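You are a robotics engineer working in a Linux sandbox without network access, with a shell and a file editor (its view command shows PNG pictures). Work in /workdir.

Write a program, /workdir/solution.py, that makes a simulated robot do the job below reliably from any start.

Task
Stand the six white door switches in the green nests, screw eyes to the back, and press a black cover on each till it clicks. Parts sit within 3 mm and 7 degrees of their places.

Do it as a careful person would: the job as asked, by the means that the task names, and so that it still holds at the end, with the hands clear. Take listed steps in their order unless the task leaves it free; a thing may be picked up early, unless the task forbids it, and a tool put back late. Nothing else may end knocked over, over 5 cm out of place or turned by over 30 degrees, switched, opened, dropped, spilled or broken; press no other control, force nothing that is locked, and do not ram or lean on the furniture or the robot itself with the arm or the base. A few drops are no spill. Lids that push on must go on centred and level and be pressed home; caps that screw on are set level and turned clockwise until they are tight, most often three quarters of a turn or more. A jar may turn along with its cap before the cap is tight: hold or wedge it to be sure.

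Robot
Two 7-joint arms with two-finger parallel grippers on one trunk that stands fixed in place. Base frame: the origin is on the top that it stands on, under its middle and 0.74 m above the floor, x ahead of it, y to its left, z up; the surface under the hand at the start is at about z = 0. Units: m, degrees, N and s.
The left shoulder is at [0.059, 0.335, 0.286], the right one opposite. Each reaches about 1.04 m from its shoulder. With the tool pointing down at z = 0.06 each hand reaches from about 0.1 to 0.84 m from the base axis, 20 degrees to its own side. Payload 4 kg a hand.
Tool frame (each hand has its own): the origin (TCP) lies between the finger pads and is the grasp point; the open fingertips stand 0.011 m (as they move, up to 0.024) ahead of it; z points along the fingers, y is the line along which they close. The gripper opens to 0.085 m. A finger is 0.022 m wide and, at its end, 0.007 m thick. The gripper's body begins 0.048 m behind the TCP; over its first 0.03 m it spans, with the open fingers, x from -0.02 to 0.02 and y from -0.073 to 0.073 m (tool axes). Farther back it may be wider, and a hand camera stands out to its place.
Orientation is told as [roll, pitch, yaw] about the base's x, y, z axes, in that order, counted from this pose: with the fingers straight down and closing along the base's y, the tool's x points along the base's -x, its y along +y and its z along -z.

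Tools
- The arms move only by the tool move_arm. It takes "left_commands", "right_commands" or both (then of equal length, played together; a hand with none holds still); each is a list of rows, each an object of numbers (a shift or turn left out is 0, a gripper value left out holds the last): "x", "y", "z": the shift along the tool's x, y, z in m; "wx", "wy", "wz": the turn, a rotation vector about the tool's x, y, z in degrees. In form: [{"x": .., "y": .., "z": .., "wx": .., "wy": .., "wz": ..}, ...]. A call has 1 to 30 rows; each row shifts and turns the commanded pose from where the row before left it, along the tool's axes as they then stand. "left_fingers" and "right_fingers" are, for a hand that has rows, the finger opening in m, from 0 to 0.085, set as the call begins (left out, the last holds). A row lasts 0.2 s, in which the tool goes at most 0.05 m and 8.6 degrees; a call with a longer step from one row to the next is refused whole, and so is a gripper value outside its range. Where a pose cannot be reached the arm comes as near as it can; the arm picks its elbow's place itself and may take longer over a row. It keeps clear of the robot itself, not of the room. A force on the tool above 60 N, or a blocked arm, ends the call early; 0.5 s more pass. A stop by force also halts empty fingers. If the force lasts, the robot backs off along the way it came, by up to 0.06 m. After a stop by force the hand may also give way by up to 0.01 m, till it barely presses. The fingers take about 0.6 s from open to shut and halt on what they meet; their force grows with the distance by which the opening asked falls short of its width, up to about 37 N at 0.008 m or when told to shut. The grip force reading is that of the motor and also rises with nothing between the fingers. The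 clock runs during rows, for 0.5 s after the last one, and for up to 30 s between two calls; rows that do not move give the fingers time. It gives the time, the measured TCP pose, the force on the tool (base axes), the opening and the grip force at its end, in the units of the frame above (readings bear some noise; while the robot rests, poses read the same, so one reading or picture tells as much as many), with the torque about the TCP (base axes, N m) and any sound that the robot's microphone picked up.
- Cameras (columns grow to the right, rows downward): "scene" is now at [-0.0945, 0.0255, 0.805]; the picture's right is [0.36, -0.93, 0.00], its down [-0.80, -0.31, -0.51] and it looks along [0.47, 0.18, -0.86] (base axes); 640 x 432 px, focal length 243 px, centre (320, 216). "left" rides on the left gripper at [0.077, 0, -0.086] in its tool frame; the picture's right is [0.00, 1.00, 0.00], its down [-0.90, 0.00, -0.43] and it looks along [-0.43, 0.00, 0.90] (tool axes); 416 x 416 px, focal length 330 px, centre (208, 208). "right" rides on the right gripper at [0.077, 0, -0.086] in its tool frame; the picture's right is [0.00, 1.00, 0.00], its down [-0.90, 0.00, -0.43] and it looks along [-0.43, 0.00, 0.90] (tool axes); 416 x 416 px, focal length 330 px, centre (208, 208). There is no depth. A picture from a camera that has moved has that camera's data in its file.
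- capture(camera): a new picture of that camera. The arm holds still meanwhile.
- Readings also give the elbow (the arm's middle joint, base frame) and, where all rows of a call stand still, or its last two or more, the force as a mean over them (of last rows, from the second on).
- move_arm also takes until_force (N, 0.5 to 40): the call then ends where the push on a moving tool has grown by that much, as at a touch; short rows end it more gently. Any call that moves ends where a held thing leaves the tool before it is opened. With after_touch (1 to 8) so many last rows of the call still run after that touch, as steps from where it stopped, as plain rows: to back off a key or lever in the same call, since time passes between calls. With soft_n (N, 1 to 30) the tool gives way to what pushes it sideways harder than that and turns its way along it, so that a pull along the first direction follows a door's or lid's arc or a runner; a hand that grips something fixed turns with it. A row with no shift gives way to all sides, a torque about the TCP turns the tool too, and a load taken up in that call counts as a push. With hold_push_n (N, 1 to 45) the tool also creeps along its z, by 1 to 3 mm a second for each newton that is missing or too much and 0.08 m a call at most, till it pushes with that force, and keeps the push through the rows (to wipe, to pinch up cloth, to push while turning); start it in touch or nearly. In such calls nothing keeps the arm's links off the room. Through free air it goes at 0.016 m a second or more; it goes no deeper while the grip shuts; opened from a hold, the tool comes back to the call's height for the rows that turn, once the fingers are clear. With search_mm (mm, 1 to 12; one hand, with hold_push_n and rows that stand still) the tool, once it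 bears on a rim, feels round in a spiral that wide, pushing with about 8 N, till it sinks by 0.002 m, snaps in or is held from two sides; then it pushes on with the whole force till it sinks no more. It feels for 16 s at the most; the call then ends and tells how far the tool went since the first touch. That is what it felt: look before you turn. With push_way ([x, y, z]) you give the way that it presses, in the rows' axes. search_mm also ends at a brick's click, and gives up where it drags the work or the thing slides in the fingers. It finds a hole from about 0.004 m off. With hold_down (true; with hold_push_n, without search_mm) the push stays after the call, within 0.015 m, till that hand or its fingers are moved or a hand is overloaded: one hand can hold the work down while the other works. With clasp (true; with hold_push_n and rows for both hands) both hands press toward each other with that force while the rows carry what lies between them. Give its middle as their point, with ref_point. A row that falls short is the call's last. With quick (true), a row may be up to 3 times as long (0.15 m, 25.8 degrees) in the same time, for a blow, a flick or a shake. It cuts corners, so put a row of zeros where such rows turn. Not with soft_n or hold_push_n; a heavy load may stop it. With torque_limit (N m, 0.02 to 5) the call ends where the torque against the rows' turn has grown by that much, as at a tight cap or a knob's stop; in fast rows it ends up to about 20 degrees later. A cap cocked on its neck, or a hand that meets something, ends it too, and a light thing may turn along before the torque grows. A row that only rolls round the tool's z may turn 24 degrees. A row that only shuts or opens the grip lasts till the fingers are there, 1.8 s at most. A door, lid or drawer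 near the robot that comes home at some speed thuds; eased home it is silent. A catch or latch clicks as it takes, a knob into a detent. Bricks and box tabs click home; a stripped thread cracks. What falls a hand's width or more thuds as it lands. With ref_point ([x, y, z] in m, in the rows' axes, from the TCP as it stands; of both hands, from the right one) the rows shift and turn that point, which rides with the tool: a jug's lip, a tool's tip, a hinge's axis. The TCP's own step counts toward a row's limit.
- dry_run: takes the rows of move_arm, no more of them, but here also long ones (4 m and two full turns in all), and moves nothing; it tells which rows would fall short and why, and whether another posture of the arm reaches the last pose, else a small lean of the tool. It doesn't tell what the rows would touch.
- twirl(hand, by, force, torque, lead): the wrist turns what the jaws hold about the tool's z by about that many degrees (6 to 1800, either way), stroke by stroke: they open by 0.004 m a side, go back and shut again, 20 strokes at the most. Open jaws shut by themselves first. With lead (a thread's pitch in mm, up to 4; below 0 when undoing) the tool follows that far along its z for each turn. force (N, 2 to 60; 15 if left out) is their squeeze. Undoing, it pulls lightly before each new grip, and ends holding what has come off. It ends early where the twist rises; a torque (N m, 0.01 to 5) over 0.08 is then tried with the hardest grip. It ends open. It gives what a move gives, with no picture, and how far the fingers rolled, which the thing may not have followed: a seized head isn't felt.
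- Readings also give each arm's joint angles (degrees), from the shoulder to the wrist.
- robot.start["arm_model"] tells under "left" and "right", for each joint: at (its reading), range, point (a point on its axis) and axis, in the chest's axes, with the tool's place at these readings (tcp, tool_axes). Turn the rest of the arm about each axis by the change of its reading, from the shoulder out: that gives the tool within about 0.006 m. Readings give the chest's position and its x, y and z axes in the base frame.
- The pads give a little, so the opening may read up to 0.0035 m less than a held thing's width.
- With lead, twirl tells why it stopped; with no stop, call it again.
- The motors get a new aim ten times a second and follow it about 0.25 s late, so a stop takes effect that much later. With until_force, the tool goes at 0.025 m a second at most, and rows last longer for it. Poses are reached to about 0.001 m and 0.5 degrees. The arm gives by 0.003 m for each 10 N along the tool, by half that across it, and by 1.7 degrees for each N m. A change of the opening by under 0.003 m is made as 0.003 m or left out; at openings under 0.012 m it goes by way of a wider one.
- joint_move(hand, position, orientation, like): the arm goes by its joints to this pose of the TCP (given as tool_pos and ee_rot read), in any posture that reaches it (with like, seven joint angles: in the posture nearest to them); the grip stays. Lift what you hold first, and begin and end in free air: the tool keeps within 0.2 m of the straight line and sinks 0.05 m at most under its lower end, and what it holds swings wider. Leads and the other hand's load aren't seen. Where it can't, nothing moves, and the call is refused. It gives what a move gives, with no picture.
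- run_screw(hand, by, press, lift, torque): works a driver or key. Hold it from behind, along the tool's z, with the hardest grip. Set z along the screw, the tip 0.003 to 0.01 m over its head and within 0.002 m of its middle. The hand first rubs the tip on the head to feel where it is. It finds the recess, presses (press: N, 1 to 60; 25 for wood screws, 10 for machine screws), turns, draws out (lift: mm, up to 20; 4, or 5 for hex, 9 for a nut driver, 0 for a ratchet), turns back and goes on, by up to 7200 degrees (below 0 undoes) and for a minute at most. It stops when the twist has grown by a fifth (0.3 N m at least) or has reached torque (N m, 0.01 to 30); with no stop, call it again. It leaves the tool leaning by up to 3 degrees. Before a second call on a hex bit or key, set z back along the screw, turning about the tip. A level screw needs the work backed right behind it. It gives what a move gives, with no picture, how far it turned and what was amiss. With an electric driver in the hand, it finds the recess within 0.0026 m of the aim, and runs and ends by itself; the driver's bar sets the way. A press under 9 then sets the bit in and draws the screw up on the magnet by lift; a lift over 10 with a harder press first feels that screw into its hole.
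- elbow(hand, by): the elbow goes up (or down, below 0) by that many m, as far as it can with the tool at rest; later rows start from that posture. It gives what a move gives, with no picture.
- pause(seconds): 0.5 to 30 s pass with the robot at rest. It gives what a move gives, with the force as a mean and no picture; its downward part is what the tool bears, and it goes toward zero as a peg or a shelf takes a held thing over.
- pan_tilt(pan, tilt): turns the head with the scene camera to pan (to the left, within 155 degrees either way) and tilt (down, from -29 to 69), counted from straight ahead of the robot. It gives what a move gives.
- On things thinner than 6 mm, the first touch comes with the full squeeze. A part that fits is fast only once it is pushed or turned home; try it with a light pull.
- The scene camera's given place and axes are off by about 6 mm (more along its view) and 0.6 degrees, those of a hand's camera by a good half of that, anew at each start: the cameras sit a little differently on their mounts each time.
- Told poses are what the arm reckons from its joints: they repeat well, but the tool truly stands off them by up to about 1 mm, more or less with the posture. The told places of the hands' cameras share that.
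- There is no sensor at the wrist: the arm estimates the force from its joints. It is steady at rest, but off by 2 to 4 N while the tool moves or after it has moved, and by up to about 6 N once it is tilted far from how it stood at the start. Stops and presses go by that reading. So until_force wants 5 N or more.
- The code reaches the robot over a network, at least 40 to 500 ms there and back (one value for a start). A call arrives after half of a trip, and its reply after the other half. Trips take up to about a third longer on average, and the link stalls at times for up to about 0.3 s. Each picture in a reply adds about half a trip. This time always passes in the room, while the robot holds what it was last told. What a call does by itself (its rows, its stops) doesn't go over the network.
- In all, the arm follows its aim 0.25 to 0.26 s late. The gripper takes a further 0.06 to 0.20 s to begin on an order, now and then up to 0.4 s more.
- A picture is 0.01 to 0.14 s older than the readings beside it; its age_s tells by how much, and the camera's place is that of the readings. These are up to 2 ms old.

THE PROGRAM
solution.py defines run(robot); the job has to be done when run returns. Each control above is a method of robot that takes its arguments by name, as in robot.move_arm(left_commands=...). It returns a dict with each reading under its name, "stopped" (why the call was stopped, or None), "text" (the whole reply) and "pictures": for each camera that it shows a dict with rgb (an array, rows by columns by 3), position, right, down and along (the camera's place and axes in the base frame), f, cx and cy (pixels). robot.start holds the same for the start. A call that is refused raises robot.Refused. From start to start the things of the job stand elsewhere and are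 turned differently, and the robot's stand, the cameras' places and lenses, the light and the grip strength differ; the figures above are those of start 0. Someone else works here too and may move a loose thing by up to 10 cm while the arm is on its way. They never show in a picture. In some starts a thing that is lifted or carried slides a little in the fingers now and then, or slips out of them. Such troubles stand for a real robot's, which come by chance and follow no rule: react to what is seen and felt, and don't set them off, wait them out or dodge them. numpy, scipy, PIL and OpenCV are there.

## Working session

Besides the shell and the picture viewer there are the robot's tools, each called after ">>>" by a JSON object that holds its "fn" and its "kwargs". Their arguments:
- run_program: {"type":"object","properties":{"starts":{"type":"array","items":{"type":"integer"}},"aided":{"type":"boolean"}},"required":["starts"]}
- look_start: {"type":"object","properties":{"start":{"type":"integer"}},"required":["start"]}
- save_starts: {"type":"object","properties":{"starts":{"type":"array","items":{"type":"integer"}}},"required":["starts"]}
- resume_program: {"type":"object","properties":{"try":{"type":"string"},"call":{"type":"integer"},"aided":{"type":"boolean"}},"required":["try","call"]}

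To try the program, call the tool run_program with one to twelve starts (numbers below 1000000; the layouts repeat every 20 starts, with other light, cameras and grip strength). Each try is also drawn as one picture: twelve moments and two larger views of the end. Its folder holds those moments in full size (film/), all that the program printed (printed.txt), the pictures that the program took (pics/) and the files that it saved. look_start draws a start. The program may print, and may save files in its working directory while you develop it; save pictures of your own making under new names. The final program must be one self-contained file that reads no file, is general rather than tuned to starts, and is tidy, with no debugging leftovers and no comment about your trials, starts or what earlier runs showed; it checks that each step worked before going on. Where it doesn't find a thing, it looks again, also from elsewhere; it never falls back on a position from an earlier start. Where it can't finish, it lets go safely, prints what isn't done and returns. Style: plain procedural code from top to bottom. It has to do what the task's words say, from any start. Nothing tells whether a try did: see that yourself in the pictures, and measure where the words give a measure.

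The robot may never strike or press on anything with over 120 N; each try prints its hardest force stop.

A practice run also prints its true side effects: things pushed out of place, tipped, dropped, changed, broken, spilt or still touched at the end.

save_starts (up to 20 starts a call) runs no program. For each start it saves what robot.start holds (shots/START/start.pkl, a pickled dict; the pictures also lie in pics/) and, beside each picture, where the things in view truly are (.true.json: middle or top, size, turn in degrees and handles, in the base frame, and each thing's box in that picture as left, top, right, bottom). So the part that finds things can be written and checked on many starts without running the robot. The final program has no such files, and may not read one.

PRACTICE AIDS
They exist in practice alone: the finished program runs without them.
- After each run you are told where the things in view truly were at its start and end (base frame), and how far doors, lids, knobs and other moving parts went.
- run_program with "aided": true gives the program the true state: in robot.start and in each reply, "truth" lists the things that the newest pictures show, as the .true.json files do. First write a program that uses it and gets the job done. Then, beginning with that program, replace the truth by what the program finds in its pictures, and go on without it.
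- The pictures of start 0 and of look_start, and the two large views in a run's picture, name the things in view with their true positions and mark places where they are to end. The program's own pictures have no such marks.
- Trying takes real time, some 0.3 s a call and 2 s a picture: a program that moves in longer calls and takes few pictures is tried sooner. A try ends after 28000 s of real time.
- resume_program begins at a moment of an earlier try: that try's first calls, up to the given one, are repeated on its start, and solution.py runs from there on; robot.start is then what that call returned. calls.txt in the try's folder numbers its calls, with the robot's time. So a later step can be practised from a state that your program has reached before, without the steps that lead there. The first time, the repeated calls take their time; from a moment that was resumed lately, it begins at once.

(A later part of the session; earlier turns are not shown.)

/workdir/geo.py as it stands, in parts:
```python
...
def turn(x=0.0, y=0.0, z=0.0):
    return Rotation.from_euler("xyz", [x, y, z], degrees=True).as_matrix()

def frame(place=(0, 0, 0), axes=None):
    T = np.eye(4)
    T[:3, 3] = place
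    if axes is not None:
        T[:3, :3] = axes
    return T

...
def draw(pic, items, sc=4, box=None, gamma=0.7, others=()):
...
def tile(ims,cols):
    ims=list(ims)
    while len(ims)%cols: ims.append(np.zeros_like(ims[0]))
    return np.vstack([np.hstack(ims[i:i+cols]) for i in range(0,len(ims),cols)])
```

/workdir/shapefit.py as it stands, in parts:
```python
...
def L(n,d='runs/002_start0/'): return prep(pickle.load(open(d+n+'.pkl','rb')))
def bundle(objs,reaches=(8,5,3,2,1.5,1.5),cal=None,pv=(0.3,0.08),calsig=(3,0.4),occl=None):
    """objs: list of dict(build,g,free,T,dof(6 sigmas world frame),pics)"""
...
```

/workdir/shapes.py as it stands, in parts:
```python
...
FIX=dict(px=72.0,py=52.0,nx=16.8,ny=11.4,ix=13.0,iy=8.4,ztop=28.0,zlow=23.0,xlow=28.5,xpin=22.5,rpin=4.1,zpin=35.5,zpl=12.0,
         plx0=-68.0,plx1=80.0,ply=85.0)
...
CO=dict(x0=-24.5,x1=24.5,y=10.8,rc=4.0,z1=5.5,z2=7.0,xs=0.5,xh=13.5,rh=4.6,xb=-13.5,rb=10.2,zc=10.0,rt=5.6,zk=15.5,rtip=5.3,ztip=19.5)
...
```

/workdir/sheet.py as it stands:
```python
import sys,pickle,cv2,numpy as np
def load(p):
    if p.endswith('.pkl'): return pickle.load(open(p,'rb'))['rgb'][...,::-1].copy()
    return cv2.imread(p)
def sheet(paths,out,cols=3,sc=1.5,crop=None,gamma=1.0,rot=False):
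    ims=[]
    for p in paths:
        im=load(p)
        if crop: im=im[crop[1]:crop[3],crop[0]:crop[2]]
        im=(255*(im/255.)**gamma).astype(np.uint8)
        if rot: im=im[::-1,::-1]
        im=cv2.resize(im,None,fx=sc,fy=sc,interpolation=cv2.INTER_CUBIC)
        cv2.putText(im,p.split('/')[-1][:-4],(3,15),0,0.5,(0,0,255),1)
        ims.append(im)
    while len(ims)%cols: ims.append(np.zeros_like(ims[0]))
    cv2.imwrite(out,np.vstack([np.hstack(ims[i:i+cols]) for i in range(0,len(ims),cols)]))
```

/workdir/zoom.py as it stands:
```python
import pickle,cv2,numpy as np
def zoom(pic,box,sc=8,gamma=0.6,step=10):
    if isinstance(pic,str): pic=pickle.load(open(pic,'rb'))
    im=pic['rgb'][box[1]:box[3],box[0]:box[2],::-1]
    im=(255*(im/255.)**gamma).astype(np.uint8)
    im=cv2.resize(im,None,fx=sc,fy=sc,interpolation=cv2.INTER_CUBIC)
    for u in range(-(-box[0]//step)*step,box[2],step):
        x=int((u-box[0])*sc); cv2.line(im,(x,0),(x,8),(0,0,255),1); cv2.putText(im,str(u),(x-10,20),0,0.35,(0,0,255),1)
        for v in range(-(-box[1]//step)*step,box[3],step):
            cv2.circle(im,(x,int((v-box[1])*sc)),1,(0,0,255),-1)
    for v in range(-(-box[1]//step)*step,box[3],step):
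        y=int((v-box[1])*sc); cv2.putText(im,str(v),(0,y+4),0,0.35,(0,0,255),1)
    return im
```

>>> {"fn": "run_program", "kwargs": {"starts": [0]}}

```text
start 0: the program ran to its end; ended at 121 s after 88 calls; force stops 0; side effects: none; picture: runs/003_start0/film.png
truly, at the start (base frame, m): white door switch middle [0.242, -0.011, 0.008], turned 13.0 degrees; white door switch middle [0.242, -0.076, 0.008], turned 1.0 degrees; white door switch middle [0.322, -0.013, 0.008], turned -20.0 degrees; white door switch middle [0.322, -0.076, 0.008], turned -4.0 degrees; white door switch middle [0.402, -0.013, 0.008], turned -20.0 degrees; white door switch middle [0.402, -0.076, 0.008], turned 7.0 degrees; black switch cover middle [0.402, 0.386, 0.008], turned -137.0 degrees; black switch cover middle [0.221, 0.388, 0.008], turned 145.0 degrees; black switch cover middle [0.32, 0.422, 0.008], turned 117.0 degrees; black switch cover middle [0.381, 0.287, 0.008], turned 33.0 degrees; black switch cover middle [0.211, 0.242, 0.008], turned -86.0 degrees; black switch cover middle [0.149, 0.305, 0.008], turned 71.0 degrees; fifth switch plunger middle [0.405, -0.014, 0.031], slid to 0.0 (shut 0.0, open 0.008); third switch plunger middle [0.325, -0.014, 0.031], slid to 0.0 (shut 0.0, open 0.008); sixth switch plunger middle [0.406, -0.075, 0.031], slid to 0.0 (shut 0.0, open 0.008); fourth switch plunger middle [0.326, -0.076, 0.031], slid to 0.0 (shut 0.0, open 0.008)
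truly, at the end (base frame, m): white door switch middle [0.242, -0.011, 0.008], turned 13.0 degrees; white door switch middle [0.363, 0.076, 0.024], turned 1.0 degrees; white door switch middle [0.322, -0.013, 0.008], turned -20.0 degrees; white door switch middle [0.322, -0.076, 0.008], turned -4.0 degrees; white door switch middle [0.402, -0.013, 0.008], turned -20.0 degrees; white door switch middle [0.402, -0.076, 0.008], turned 7.0 degrees; black switch cover middle [0.402, 0.386, 0.008], turned -137.0 degrees; black switch cover middle [0.221, 0.388, 0.008], turned 145.0 degrees; black switch cover middle [0.32, 0.422, 0.008], turned 117.0 degrees; black switch cover middle [0.381, 0.287, 0.008], turned 33.0 degrees; black switch cover middle [0.211, 0.242, 0.008], turned -86.0 degrees; black switch cover middle [0.149, 0.305, 0.008], turned 71.0 degrees; fourth cover tip middle [0.369, 0.28, 0.018], slid to 0.0 (shut 0.0, open 0.004); leaflet middle [0.593, 0.202, 0.133], turned -98.0 degrees; fourth switch plunger middle [0.326, -0.076, 0.031], slid to 0.0 (shut 0.0, open 0.008); brass contact middle [0.263, -0.203, 0.02], turned -90.0 degrees
truly, parts that move: fifth switch plunger slides from 0 (shut) to 8 (open) mm: 0 at the start, 0 to 0 on the way, 0 at the end; third switch plunger slides from 0 (shut) to 8 (open) mm: 0 at the start, 0 to 0 on the way, 0 at the end; sixth switch plunger slides from 0 (shut) to 8 (open) mm: 0 at the start, 0 to 0 on the way, 0 at the end; fourth switch plunger slides from 0 (shut) to 8 (open) mm: 0 at the start, 0 to 0 on the way, 0 at the end; second switch plunger slides from 0 (shut) to 8 (open) mm: 0 at the start, 0 to 0 on the way, 0 at the end; first switch plunger slides from 0 (shut) to 8 (open) mm: 0 at the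 start, 0 to 0 on the way, 0 at the end; fourth cover tip slides from 0 (shut) to 4 (open) mm: 0 at the start, 0 to 0 on the way, 0 at the end; third cover tip slides from 0 (shut) to 4 (open) mm: 0 at the start, 0 to 0 on the way, 0 at the end
 -0.6] 0.22 F [0.0, 0.5, -0.6] w 0.0851 0.0 None [] 73.3
go left [0.33 0.35 0.22] [   0.    0. -180.] err [-0.3 -0.8 -0.3] 0.2 F [0.6, 0.2, -0.3] w 0.0851 0.0 None [] 76.5
go left [0.33 0.35 0.22] [ 0.  0. 90.] err [-0.1  0.4 -0.1] 0.33 F [-0.4, -0.2, -0.4] w 0.0851 0.1 None [] 79.8
t: 79.8
left_tool_pos: [0.3299, 0.3504, 0.2199]
left_ee_rot: [0.1, 0.1, 90.3]
left_contact_force: [-0.4, -0.2, -0.4]
left_ft_torque: [-0.05, -0.1, -0.08]
left_grip_width: 0.0851
left_grasp_force: 0.1
left_joint angles: [8.4, 1.2, 13.4, 123.1, -0.4, 55.8, 94.9]
left_elbow: [0.0709, 0.334, 0.706]
right_tool_pos: [0.3002, -0.1496, 0.2495]
right_ee_rot: [0.0, 0.4, -0.5]
right_contact_force: [0.5, -0.8, 0.8]
right_ft_torque: [0.27, 0.06, 0.03]
right_grip_width: 0.0851
right_grasp_force: 0.1
right_joint angles: [-8.0, 6.6, -48.3, 113.3, 5.2, 62.7, 137.0]
right_elbow: [0.102, -0.344, 0.7038]
left joints allow a turn about the tool's z of: [80.0, -270.0]
chest position: [-0.0001, -0.0, 0.286]
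chest axes: [[1.0, 0.0, 0.0], [0.0, 1.0, 0.0], [0.0, 0.0, 1.0]]
head pan, tilt: [21.3, 59.4]
go left [0.2987 0.13   0.1506] [0. 0. 0.] err [-0.1  0.1 -0.6] 0.25 F [-0.9, -0.2, -0.3] w 0.0851 0.1 None [] 83.2
go left [0.3267 0.15   0.0821] [ 0. 20.  0.] err [ 0.3  0.4 -0.4] 0.36 F [0.1, 0.4, -1.2] w 0.0851 0.1 None [] 85.3
go left [0.2805 0.15   0.0847] [  0. -20.   0.] err [ 1.2 -2.   1.6] 0.15 F [-0.7, 0.5, -0.2] w 0.0851 0.0 None [] 91.5
go left [0.3    0.1538 0.0874] [ 0.  0. 90.] err [-0.9  1.8 -1.8] 0.3 F [0.3, 0.1, -1.2] w 0.0851 0.0 None [] 95.4
go left [0.2962 0.1507 0.0874] [  0.   0. 170.] err [-0.  -0.6  0.2] 0.36 F [-0.6, 0.0, -0.6] w 0.0851 0.1 None [] 98.9
go left [0.2993 0.1462 0.0874] [   0.    0. -100.] err [-0.8  0.7  0.5] 0.3 F [-1.1, 0.4, -0.4] w 0.0851 0.0 None [] 102.8
go left [0.3816 0.2888 0.0517] [   0.  -25. -110.] err [0.9 0.3 0.5] 0.2 F [-0.4, -0.3, -0.5] w 0.0851 0.1 None [] 105.5
go left [0.3645 0.2899 0.0484] [  0.   0. 170.] err [-0.1 -1.  -0.9] 0.55 F [-1.0, -0.4, -0.1] w 0.0851 0.1 None [] 109.2
go left [0.38   0.2886 0.0517] [  0. -20. 123.] err [0.5 0.7 0.8] 0.27 F [-0.2, 0.5, -1.0] w 0.0851 0.0 None [] 112.1
go left [0.3804 0.2852 0.0517] [  0. -25.  70.] err [-0.2 -0.3 -0.4] 0.41 F [-0.9, 1.0, -0.7] w 0.0851 0.0 None [] 115.2
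go left [0.3794 0.286  0.0517] [  0. -25.  33.] err [-0.7  0.4 -0.2] 0.3 F [-1.7, -0.7, 0.2] w 0.0851 0.1 None [] 117.7
go left [0.395  0.2961 0.0484] [ 0.  0. 33.] err [ 0.3 -0.6  0.4] 0.14 F [-1.5, 0.7, -0.3] w 0.0851 0.2 None [] 120.0
```

```bash
cd /workdir; head -75 runs/003_start0/printed.txt | cut -c1-900; python3 -c "
from sheet import *
d='runs/003_start0/'
sheet([d+f'g{i}.pkl' for i in range(9)]+[d+'n0.pkl',d+'n1.pkl',d+'fing18.pkl'],'v/a.png',4,1.15,gamma=0.7)"
```

```text
go right [ 0.3  -0.05  0.12] [0. 0. 0.] err [-0.1 -0.2 -0.1] 0.0 F [0.8, -0.3, 0.5] w 0.0851 0.0 None [] 1.7
raw {'x': 0} 1 {} -> [0.2998, -0.0507, 0.1203] [0.0, 0.0, 0.0] F [0.9, -0.3, 0.2] w 0.0851 0.0 None 3.0 {}
raw {'x': 0} 1 {} -> [0.2998, -0.0507, 0.1202] [0.0, 0.0, 0.0] F [0.9, -0.3, 0.1] w 0.0851 0.0 None 4.1 {}
raw {'x': 0.0005} 1 {} -> [0.2998, -0.0506, 0.1202] [0.0, 0.0, 0.0] F [0.9, -0.3, 0.2] w 0.0851 0.1 None 5.2 {}
raw {'x': 0.0005} 1 {} -> [0.2986, -0.0498, 0.1199] [0.0, 0.0, 0.1] F [0.2, 0.1, 0.2] w 0.0851 0.0 None 6.3 {}
raw {'x': 0.0005} 1 {} -> [0.2981, -0.0504, 0.1198] [0.0, 0.0, 0.0] F [0.6, 0.3, 0.2] w 0.0851 0.0 None 7.5 {}
raw {'x': 0.001} 1 {} -> [0.2969, -0.05, 0.1196] [0.0, 0.0, 0.1] F [0.2, 0.8, 0.1] w 0.0851 0.2 None 8.6 {}
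raw {'x': -0.0005} 1 {} -> [0.2978, -0.0502, 0.1199] [0.0, 0.0, 0.0] F [0.0, 0.6, 0.0] w 0.0851 0.0 None 9.7 {}
raw {'x': -0.0005} 1 {} -> [0.2987, -0.05, 0.1198] [0.0, 0.0, 0.0] F [-0.3, 0.7, 0.1] w 0.0851 0.0 None 10.8 {}
raw {'x': -0.0005} 1 {} -> [0.2986, -0.0499, 0.1198] [0.0, 0.0, 0.0] F [-0.4, 0.7, 0.0] w 0.0851 0.0 None 11.9 {}
raw {'x': -0.001} 1 {} -> [0.3, -0.0505, 0.1196] [0.0, 0.0, 0.0] F [-0.5, 0.9, -0.1] w 0.0851 0.0 None 13.0 {}
raw {'x': 0} 1 {} -> [0.2999, -0.0505, 0.1196] [0.0, 0.0, 0.0] F [-0.4, 0.7, -0.3] w 0.0851 0.0 None 14.1 {}
raw {'wz': 0.3} 1 {} -> [0.2998, -0.0502, 0.1193] [0.0, 0.1, -0.4] F [-1.1, 0.5, -0.2] w 0.0851 0.0 None 15.3 {}
raw {'wz': 0.3} 1 {} -> [0.2999, -0.0504, 0.1196] [0.0, 0.0, -0.5] F [-0.7, 0.0, -0.2] w 0.0851 0.0 None 16.3 {}
raw {'wz': 0.3} 1 {} -> [0.2999, -0.0505, 0.1195] [0.0, 0.0, -1.0] F [-0.7, -0.2, -0.4] w 0.0851 0.1 None 17.4 {}
raw {'wz': -0.3} 1 {} -> [0.2999, -0.0504, 0.1195] [0.0, 0.0, -0.5] F [-0.9, -0.3, -0.6] w 0.0851 0.1 None 18.5 {}
raw {'wz': -0.3} 1 {} -> [0.2999, -0.0504, 0.1195] [0.0, 0.0, -0.5] F [-0.8, -0.3, -0.6] w 0.0851 0.0 None 19.6 {}
raw {'wz': -0.3} 1 {} -> [0.2999, -0.0504, 0.1195] [0.0, 0.0, 0.0] F [-0.6, -0.1, -0.7] w 0.0851 0.1 None 20.7 {}
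go right [ 0.3  -0.05  0.12] [0. 0. 0.] err [-0.5  0.4  0.6] 0.0 F [-0.7, 0.0, -0.4] w 0.0851 0.1 None [] 21.9
go right [ 0.3  -0.05  0.12] [0. 0. 0.] err [ 0.8 -0.1 -0.5] 0.0 F [-0.8, 0.3, -0.2] w 0.0851 0.0 None [] 23.1
go right [ 0.3  -0.05  0.12] [0. 0. 0.] err [ 0.1 -0.3  0.5] 0.0 F [-0.1, 0.5, 0.1] w 0.0851 0.1 None [] 24.2
raw {'x': 0} 1 {} -> [0.3002, -0.0503, 0.1204] [0.0, 0.0, 0.0] F [0.0, 0.4, 0.0] w 0.0599 0.1 None 25.4 {}
raw {'x': 0} 1 {} -> [0.3002, -0.0503, 0.1204] [0.0, 0.0, 0.0] F [0.0, 0.3, 0.0] w 0.04 0.1 None 27.4 {}
raw {'x': 0} 1 {} -> [0.3002, -0.0503, 0.1204] [0.0, 0.0, 0.0] F [-0.1, 0.4, 0.1] w 0.03 0.0 None 29.4 {}
raw {'x': 0} 1 {} -> [0.3002, -0.0503, 0.1203] [0.0, 0.0, 0.0] F [-0.2, 0.4, 0.0] w 0.0181 0.1 None 31.5 {}
raw {'x': 0} 1 {} -> [0.3002, -0.0503, 0.1203] [0.0, 0.0, 0.0] F [-0.2, 0.4, 0.0] w 0.0 28.3 None 33.4 {}
raw {'x': 0} 1 {} -> [0.3002, -0.0503, 0.1203] [0.0, 0.0, 0.0] F [-0.1, 0.5, 0.0] w 0.04 0.1 None 35.6 {}
{'stopped': None, 'text': 'right hand would fall short: row 1, 2 (row 1: the arm would meet the other arm; short by 0.1 m and 0.0 degrees; no clear posture reaches the last pose from here)', 'right hand would fall short': 'row 1, 2 (row 1: the arm would meet the other arm; short by 0.1 m and 0.0 degrees; no clear posture reaches the last pose from here)'}
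{'stopped': None, 'text': 'right hand would fall short: row 1, 2 (row 1: joint 6, 7 at its end (1 is at the shoulder); short by 0.001 m and 75.0 degrees; another posture of the arm reaches the last pose)', 'right hand would fall short': 'row 1, 2 (row 1: joint 6, 7 at its end (1 is at the shoulder); short by 0.001 m and 75.0 degrees; another posture of the arm reaches the last pose)'}
{'stopped': None, 'text': 'every row is in reach', 'every row is in reach': ''}
go right [ 0.2533 -0.0764  0.0844] [-0.  10.1  0.6] err [-1.   0.2 -0.1] 0.45 F [0.4, -0.7, -0.7] w 0.04 0.1 None [] 38.1
go right [ 0.2463 -0.0765  0.045 ] [-0.  10.1  0.6] err [-0.1  0.1 -0.2] 0.54 F [0.5, -0.1, -0.8] w 0.04 0.0 None [] 40.0
go right [ 0.2463 -0.0765  0.045 ] [-0.  10.1  0.6] err [ 0.2 -0.1  0.2] 0.36 F [-0.1, -0.3, -0.9] w 0.04 0.1 None [] 41.1
raw {'x': 0} 1 {} -> [0.2467, -0.0766, 0.0449] [0.3, 10.1, 0.6] F [0.5, -0.1, -0.9] w 0.0178 36.4 None 43.2 {}
go right [ 0.2463 -0.0765  0.095 ] [-0.  10.1  0.6] err [ 0.5 -0.2  0.4] 0.35 F [0.7, -0.1, -0.9] w 0.0178 36.7 None [] 45.3
go right [0.3401 0.0753 0.1139] [  0. -33.   0.] err [-0.9  0.3 -0.8] 0.46 F [0.9, -0.9, 1.6] w 0.0178 37.2 None [] 48.0
go right [0.3401 0.0753 0.0759] [  0. -33.   0.] err [ 0.8 -0.3  0.1] 0.22 F [2.6, -0.5, 1.7] w 0.0178 37.1 None [] 49.9
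go right [0.3401 0.0753 0.0759] [  0. -33.   0.] err [-0.   1.1 -0.1] 0.36 F [2.6, -0.4, 1.0] w 0.0178 37.0 None [] 51.0
go right [0.3401 0.0753 0.0519] [  0. -33.   0.] err [-0.3  0.1  1.8] 0.28 F [1.3, 0.4, 6.4] w 0.0178 36.3 None [] 53.5
t: 53.5
left_tool_pos: [0.4958, 0.5658, 0.257]
left_ee_rot: [0.0, 0.0, 0.1]
left_contact_force: [-0.3, -0.1, -0.1]
left_ft_torque: [0.04, -0.04, -0.02]
left_grip_width: 0.0851
left_grasp_force: 0.0
left_joint angles: [-10.8, 28.9, 28.8, 80.2, -14.1, 74.4, -139.7]
left_elbow: [0.2609, 0.375, 0.653]
right_tool_pos: [0.3398, 0.0754, 0.0537]
right_ee_rot: [-0.1, -33.1, 0.3]
right_contact_force: [1.3, 0.4, 6.4]
right_ft_torque: [0.24, 0.0, 0.14]
right_grip_width: 0.0178
right_grasp_force: 36.3
right_joint angles: [94.9, 45.3, 30.0, 112.7, 34.2, 19.8, 74.0]
right_elbow: [0.0401, -0.029, 0.579]
right joints allow a turn about the tool's z of: [100.0, -130.0]
chest position: [-0.0001, -0.0, 0.286]
chest axes: [[1.0, 0.0, 0.0001], [0.0, 1.0, 0.0], [-0.0001, 0.0, 1.0]]
head pan, tilt: [21.3, 59.4]
raw {'x': 0} 1 {} -> [0.3397, 0.0752, 0.0536] [-0.1, -33.1, 0.4] F [0.9, -0.2, 1.9] w 0.0326 0.1 None 55.8 {}
go right [0.3401 0.0753 0.1039] [  0. -33.   0.] err [ 0.2 -0.6 -1.4] 0.48 F [1.7, -0.5, 2.5] w 0.0326 0.2 None [] 57.6
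go right [0.3674 0.075  0.0794] [0. 0. 0.] err [-0.2  0.8 -0.1] 0.28 F [-0.2, -0.7, 0.9] w 0.0851 0.1 None [] 60.2
go right [0.3529 0.0628 0.0877] [ -0. -20.  80.] err [ 0.4 -0.4  0.4] 0.38 F [0.3, 0.1, 1.1] w 0.0851 0.0 None [] 63.9
go right [ 0.3  -0.15  0.25] [0. 0. 0.] err [ 0.   0.3 -0.3] 0.7 F [0.7, -0.9, 0.6] w 0.0851 0.0 None [] 67.6
go left [0.33 0.42 0.27] [0. 0. 0.] err [-0.6  0.   0.4] 0.1 F [-0.2, 0.2, -1.1] w 0.0851 0.1 None [] 69.9
go left [0.33 0.35 0.22] [  0.   0. -90.] err [ 0.9  0.1 -0.6] 0.22 F [0.0, 0.5, -0.6] w 0.0851 0.0 None [] 73.3
go left [0.33 0.35 0.22] [   0.    0. -180.] err [-0.3 -0.8 -0.3] 0.2 F [0.6, 0.2, -0.3] w 0.0851 0.0 None [] 76.5
go left [0.33 0.35 0.22] [ 0.  0. 90.] err [-0.1  0.4 -0.1] 0.33 F [-0.4, -0.2, -0.4] w 0.0851 0.1 None [] 79.8
t: 79.8
left_tool_pos: [0.3299, 0.3504, 0.2199]
left_ee_rot: [0.1, 0.1, 90.3]
left_contact_force: [-0.4, -0.2, -0.4]
left_ft_torque: [-0.05, -0.1, -0.08]
left_grip_width: 0.0851
```

View /workdir/v/a.png

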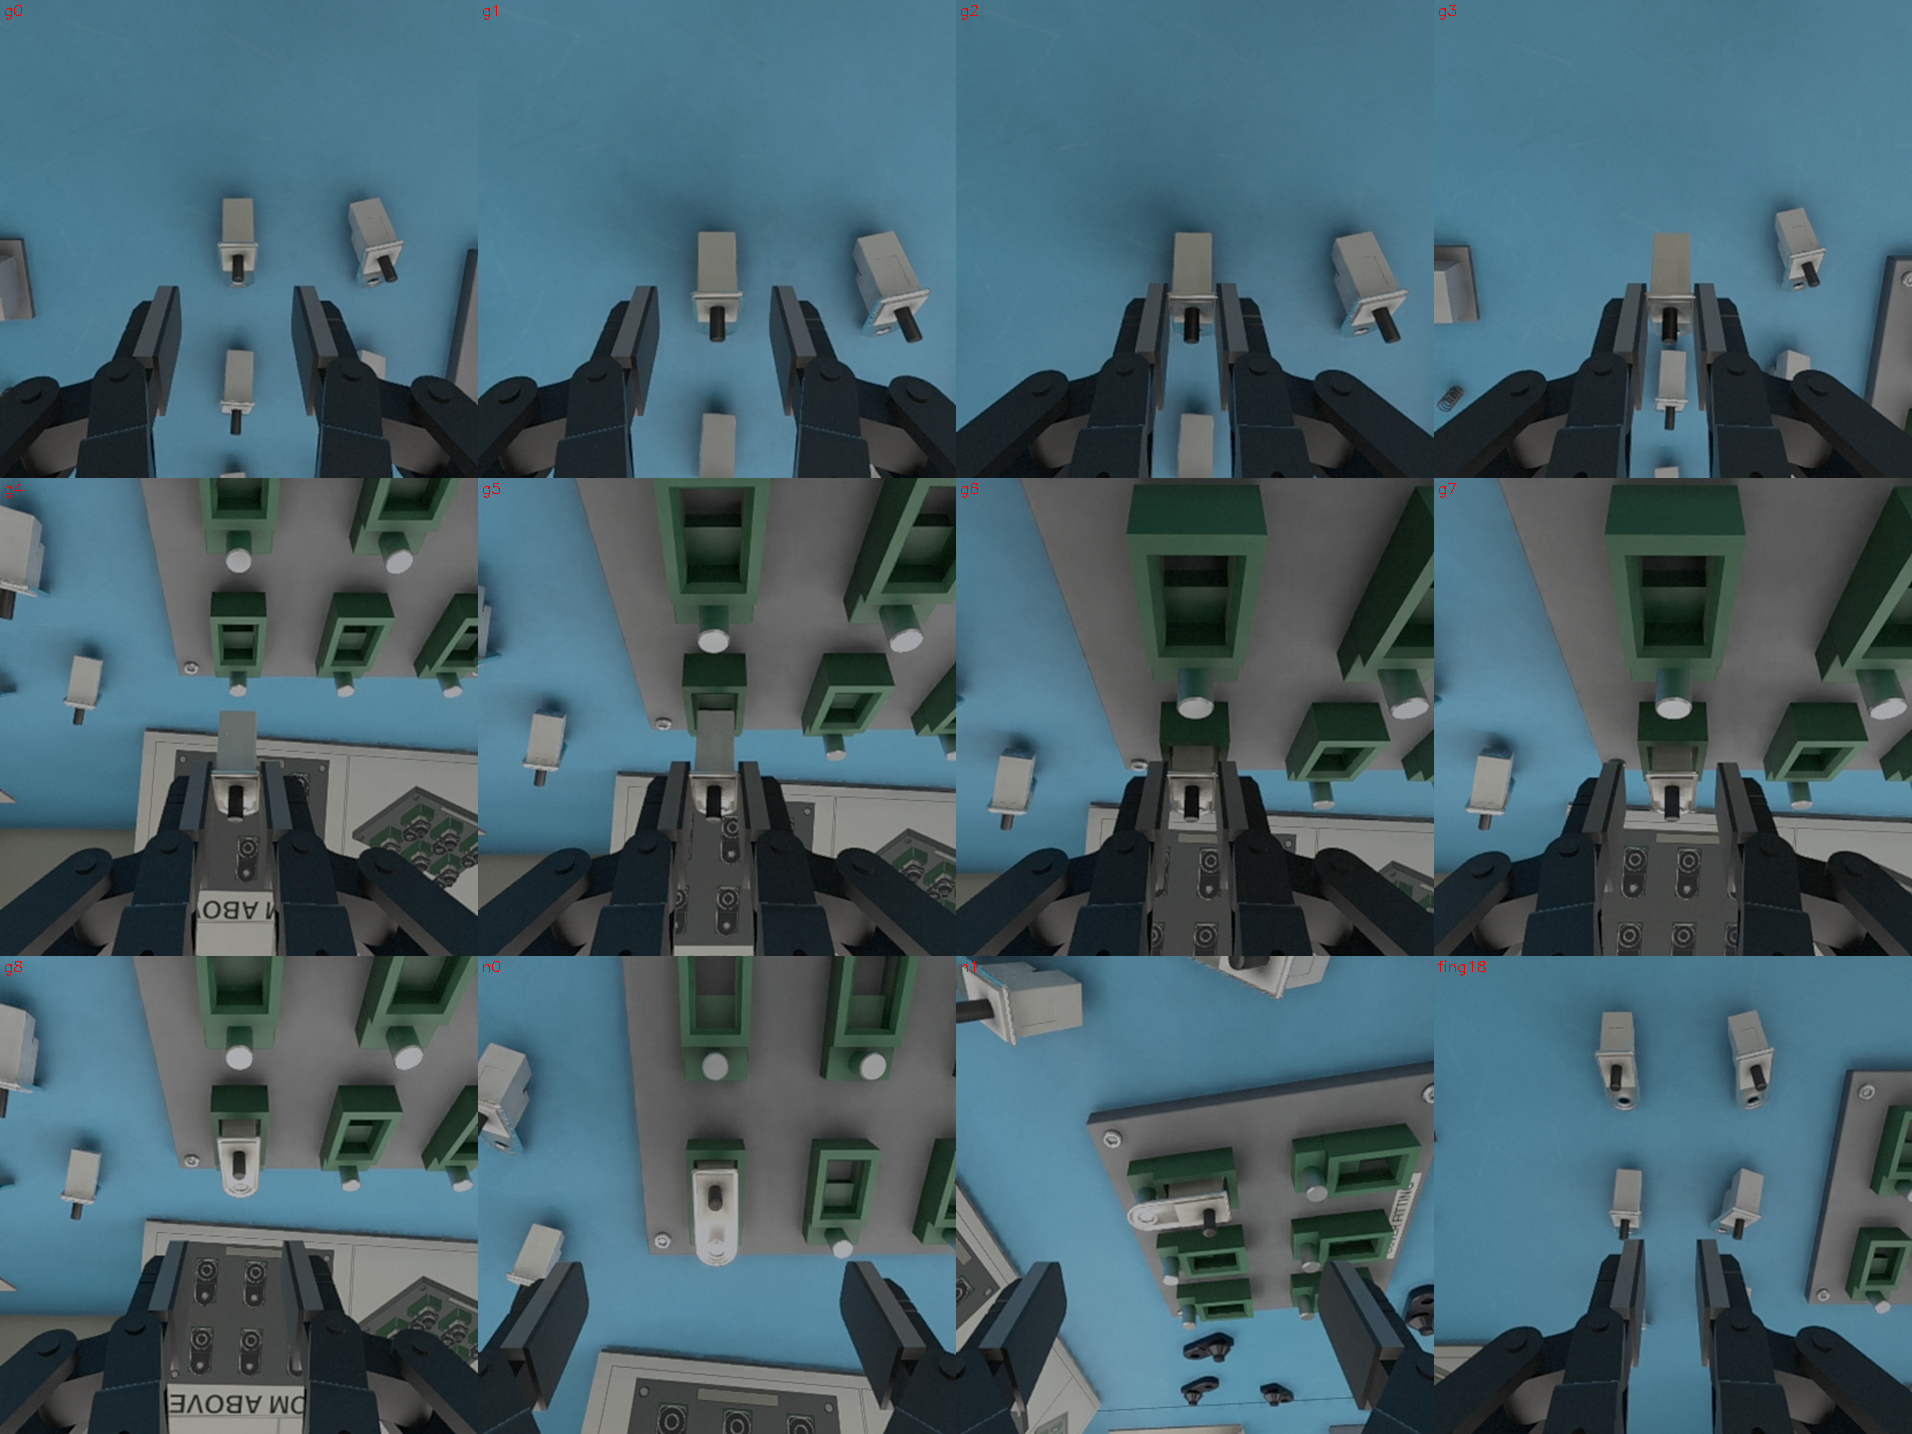

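```bash
cd /workdir; cat > sf3.py <<'EOF'
from shapefit import *
import shapes
d='runs/003_start0/'
FIX.update({'px': 74, 'py': 54, 'nx': 17.8, 'ny': 12.0, 'ix': 13.8, 'iy': 8.9, 'ztop': 26, 'zlow': 21, 'xlow': 30, 'xpin': 23.7, 'rpin': 4.25, 'zpin': 34.3, 'zpl': 10.0, 'plx0': -71.4, 'plx1': 79.6, 'ply': 87.5})
F=dict(build=fixture,g=dict(FIX),free=[],T=frame((316,129.1,0)),dof=[9,9,9,.001,.001,3],pics=[L(f'lf{i}',d) for i in range(6)],sp=2)
c=bundle([F],reaches=(12,10,8,6,4,3,2,1.5))
F['T']=F['Tf']
CO.update({'x0': -25, 'x1': 24.7, 'y': 10.9, 'rc': 4.2, 'z1': 5, 'z2': 6.7, 'xs': 0.1, 'xh': 13.4, 'rh': 4.7, 'xb': -14, 'rb': 10.4, 'zc': 8.8, 'rt': 5.5, 'zk': 15.3, 'rtip': 5.2, 'ztip': 18.5})
C=dict(build=cover,g=dict(CO),free=[],T=frame((381,287,0),turn(0,0,33)),dof=[9,9,1,.001,.001,3],pics=[L(f'co{i}') for i in (1,2,3)]+[L(f'lc{i}',d) for i in range(6)],sp=0.7)
c=bundle([F,C],reaches=(6,4,3),cal=c); C['T']=C['Tf']; C['free']=[k for k in CO if k not in('x1',)]
c=bundle([F,C],reaches=(2.5,2,1.5,1.5),cal=c)
cv2.imwrite('v/b.png',tile([draw(p,[(C['s'],M)],3.3) for p,M in zip(C['pics'],C['M'])],4))
from zoom import zoom
cv2.imwrite('v/a.png',np.hstack([zoom(d+'fing18.pkl',(100,230,260,416),5.5,0.4),zoom('runs/002_start0/sw4.pkl',(0,230,160,416),5.5,0.4)]))
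EOF
time python3 sf3.py | grep -v '^ \[\|^\[\['
```

```text
reach 12 med 2.027 cal [-0.18 -0.13  0.21  0.48 -0.08 -0.11]
reach 10 med 0.892 cal [ 0.29 -0.34 -0.07  0.54 -0.09 -0.11]
reach 8 med 0.414 cal [ 0.17 -0.91 -0.18  0.42 -0.05 -0.14]
reach 6 med 0.295 cal [ 0.24 -1.09 -0.5   0.27 -0.06 -0.05]
reach 4 med 0.25 cal [ 0.27 -1.15 -0.67  0.21 -0.07 -0.03]
reach 3 med 0.237 cal [ 0.27 -1.12 -0.78  0.2  -0.07 -0.04]
reach 2 med 0.236 cal [ 0.19 -1.01 -1.04  0.2  -0.05 -0.11]
reach 1.5 med 0.241 cal [-0.06 -0.67 -1.87  0.2   0.03 -0.38]
pose [3.1654e+02 1.3070e+02 3.0000e-01] [-0.   -0.    0.59]
{'px': 74.0, 'py': 54.0, 'nx': 17.8, 'ny': 12.0, 'ix': 13.8, 'iy': 8.9, 'ztop': 26.0, 'zlow': 21.0, 'xlow': 30.0, 'xpin': 23.7, 'rpin': 4.25, 'zpin': 34.3, 'zpl': 10.0, 'plx0': -71.4, 'plx1': 79.6, 'ply': 87.5}
reach 6 med 0.46 cal [ 0.15 -1.3  -1.96  0.18 -0.08 -0.08]
reach 4 med 0.273 cal [ 0.2  -1.53 -1.93  0.16 -0.08 -0.01]
reach 3 med 0.253 cal [ 0.23 -1.54 -2.13  0.15 -0.09 -0.  ]
pose [3.1708e+02 1.3115e+02 2.6000e-01] [-0.   -0.    0.21]
{'px': 74.0, 'py': 54.0, 'nx': 17.8, 'ny': 12.0, 'ix': 13.8, 'iy': 8.9, 'ztop': 26.0, 'zlow': 21.0, 'xlow': 30.0, 'xpin': 23.7, 'rpin': 4.25, 'zpin': 34.3, 'zpl': 10.0, 'plx0': -71.4, 'plx1': 79.6, 'ply': 87.5}
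pose [3.8126e+02 2.8755e+02 3.6000e-01] [ 0.    0.   33.45]
{'x0': -25.0, 'x1': 24.7, 'y': 10.9, 'rc': 4.2, 'z1': 5.0, 'z2': 6.7, 'xs': 0.1, 'xh': 13.4, 'rh': 4.7, 'xb': -14.0, 'rb': 10.4, 'zc': 8.8, 'rt': 5.5, 'zk': 15.3, 'rtip': 5.2, 'ztip': 18.5}
reach 2.5 med 0.331 cal [ 0.45 -1.48 -2.86  0.2  -0.16  0.13]
reach 2 med 0.25 cal [ 0.5  -1.77 -2.57  0.21 -0.16  0.14]
reach 1.5 med 0.209 cal [ 0.42 -1.78 -2.55  0.22 -0.12  0.09]
reach 1.5 med 0.205 cal [ 0.43 -1.86 -2.42  0.22 -0.13  0.09]
pose [317.25 131.08   0.34] [-0.  -0.   0.1]
{'px': 74.0, 'py': 54.0, 'nx': 17.8, 'ny': 12.0, 'ix': 13.8, 'iy': 8.9, 'ztop': 26.0, 'zlow': 21.0, 'xlow': 30.0, 'xpin': 23.7, 'rpin': 4.25, 'zpin': 34.3, 'zpl': 10.0, 'plx0': -71.4, 'plx1': 79.6, 'ply': 87.5}
pose [381.41 288.19   0.6 ] [ 0.    0.   33.25]
{'x0': -24.72, 'x1': 24.7, 'y': 10.86, 'rc': 4.24, 'z1': 5.56, 'z2': 6.77, 'xs': 0.05, 'xh': 13.14, 'rh': 4.41, 'xb': -13.78, 'rb': 10.81, 'zc': 9.03, 'rt': 5.59, 'zk': 15.37, 'rtip': 4.9, 'ztip': 18.74}
real	0m10.506s
user	0m11.525s
sys	0m0.370s
```

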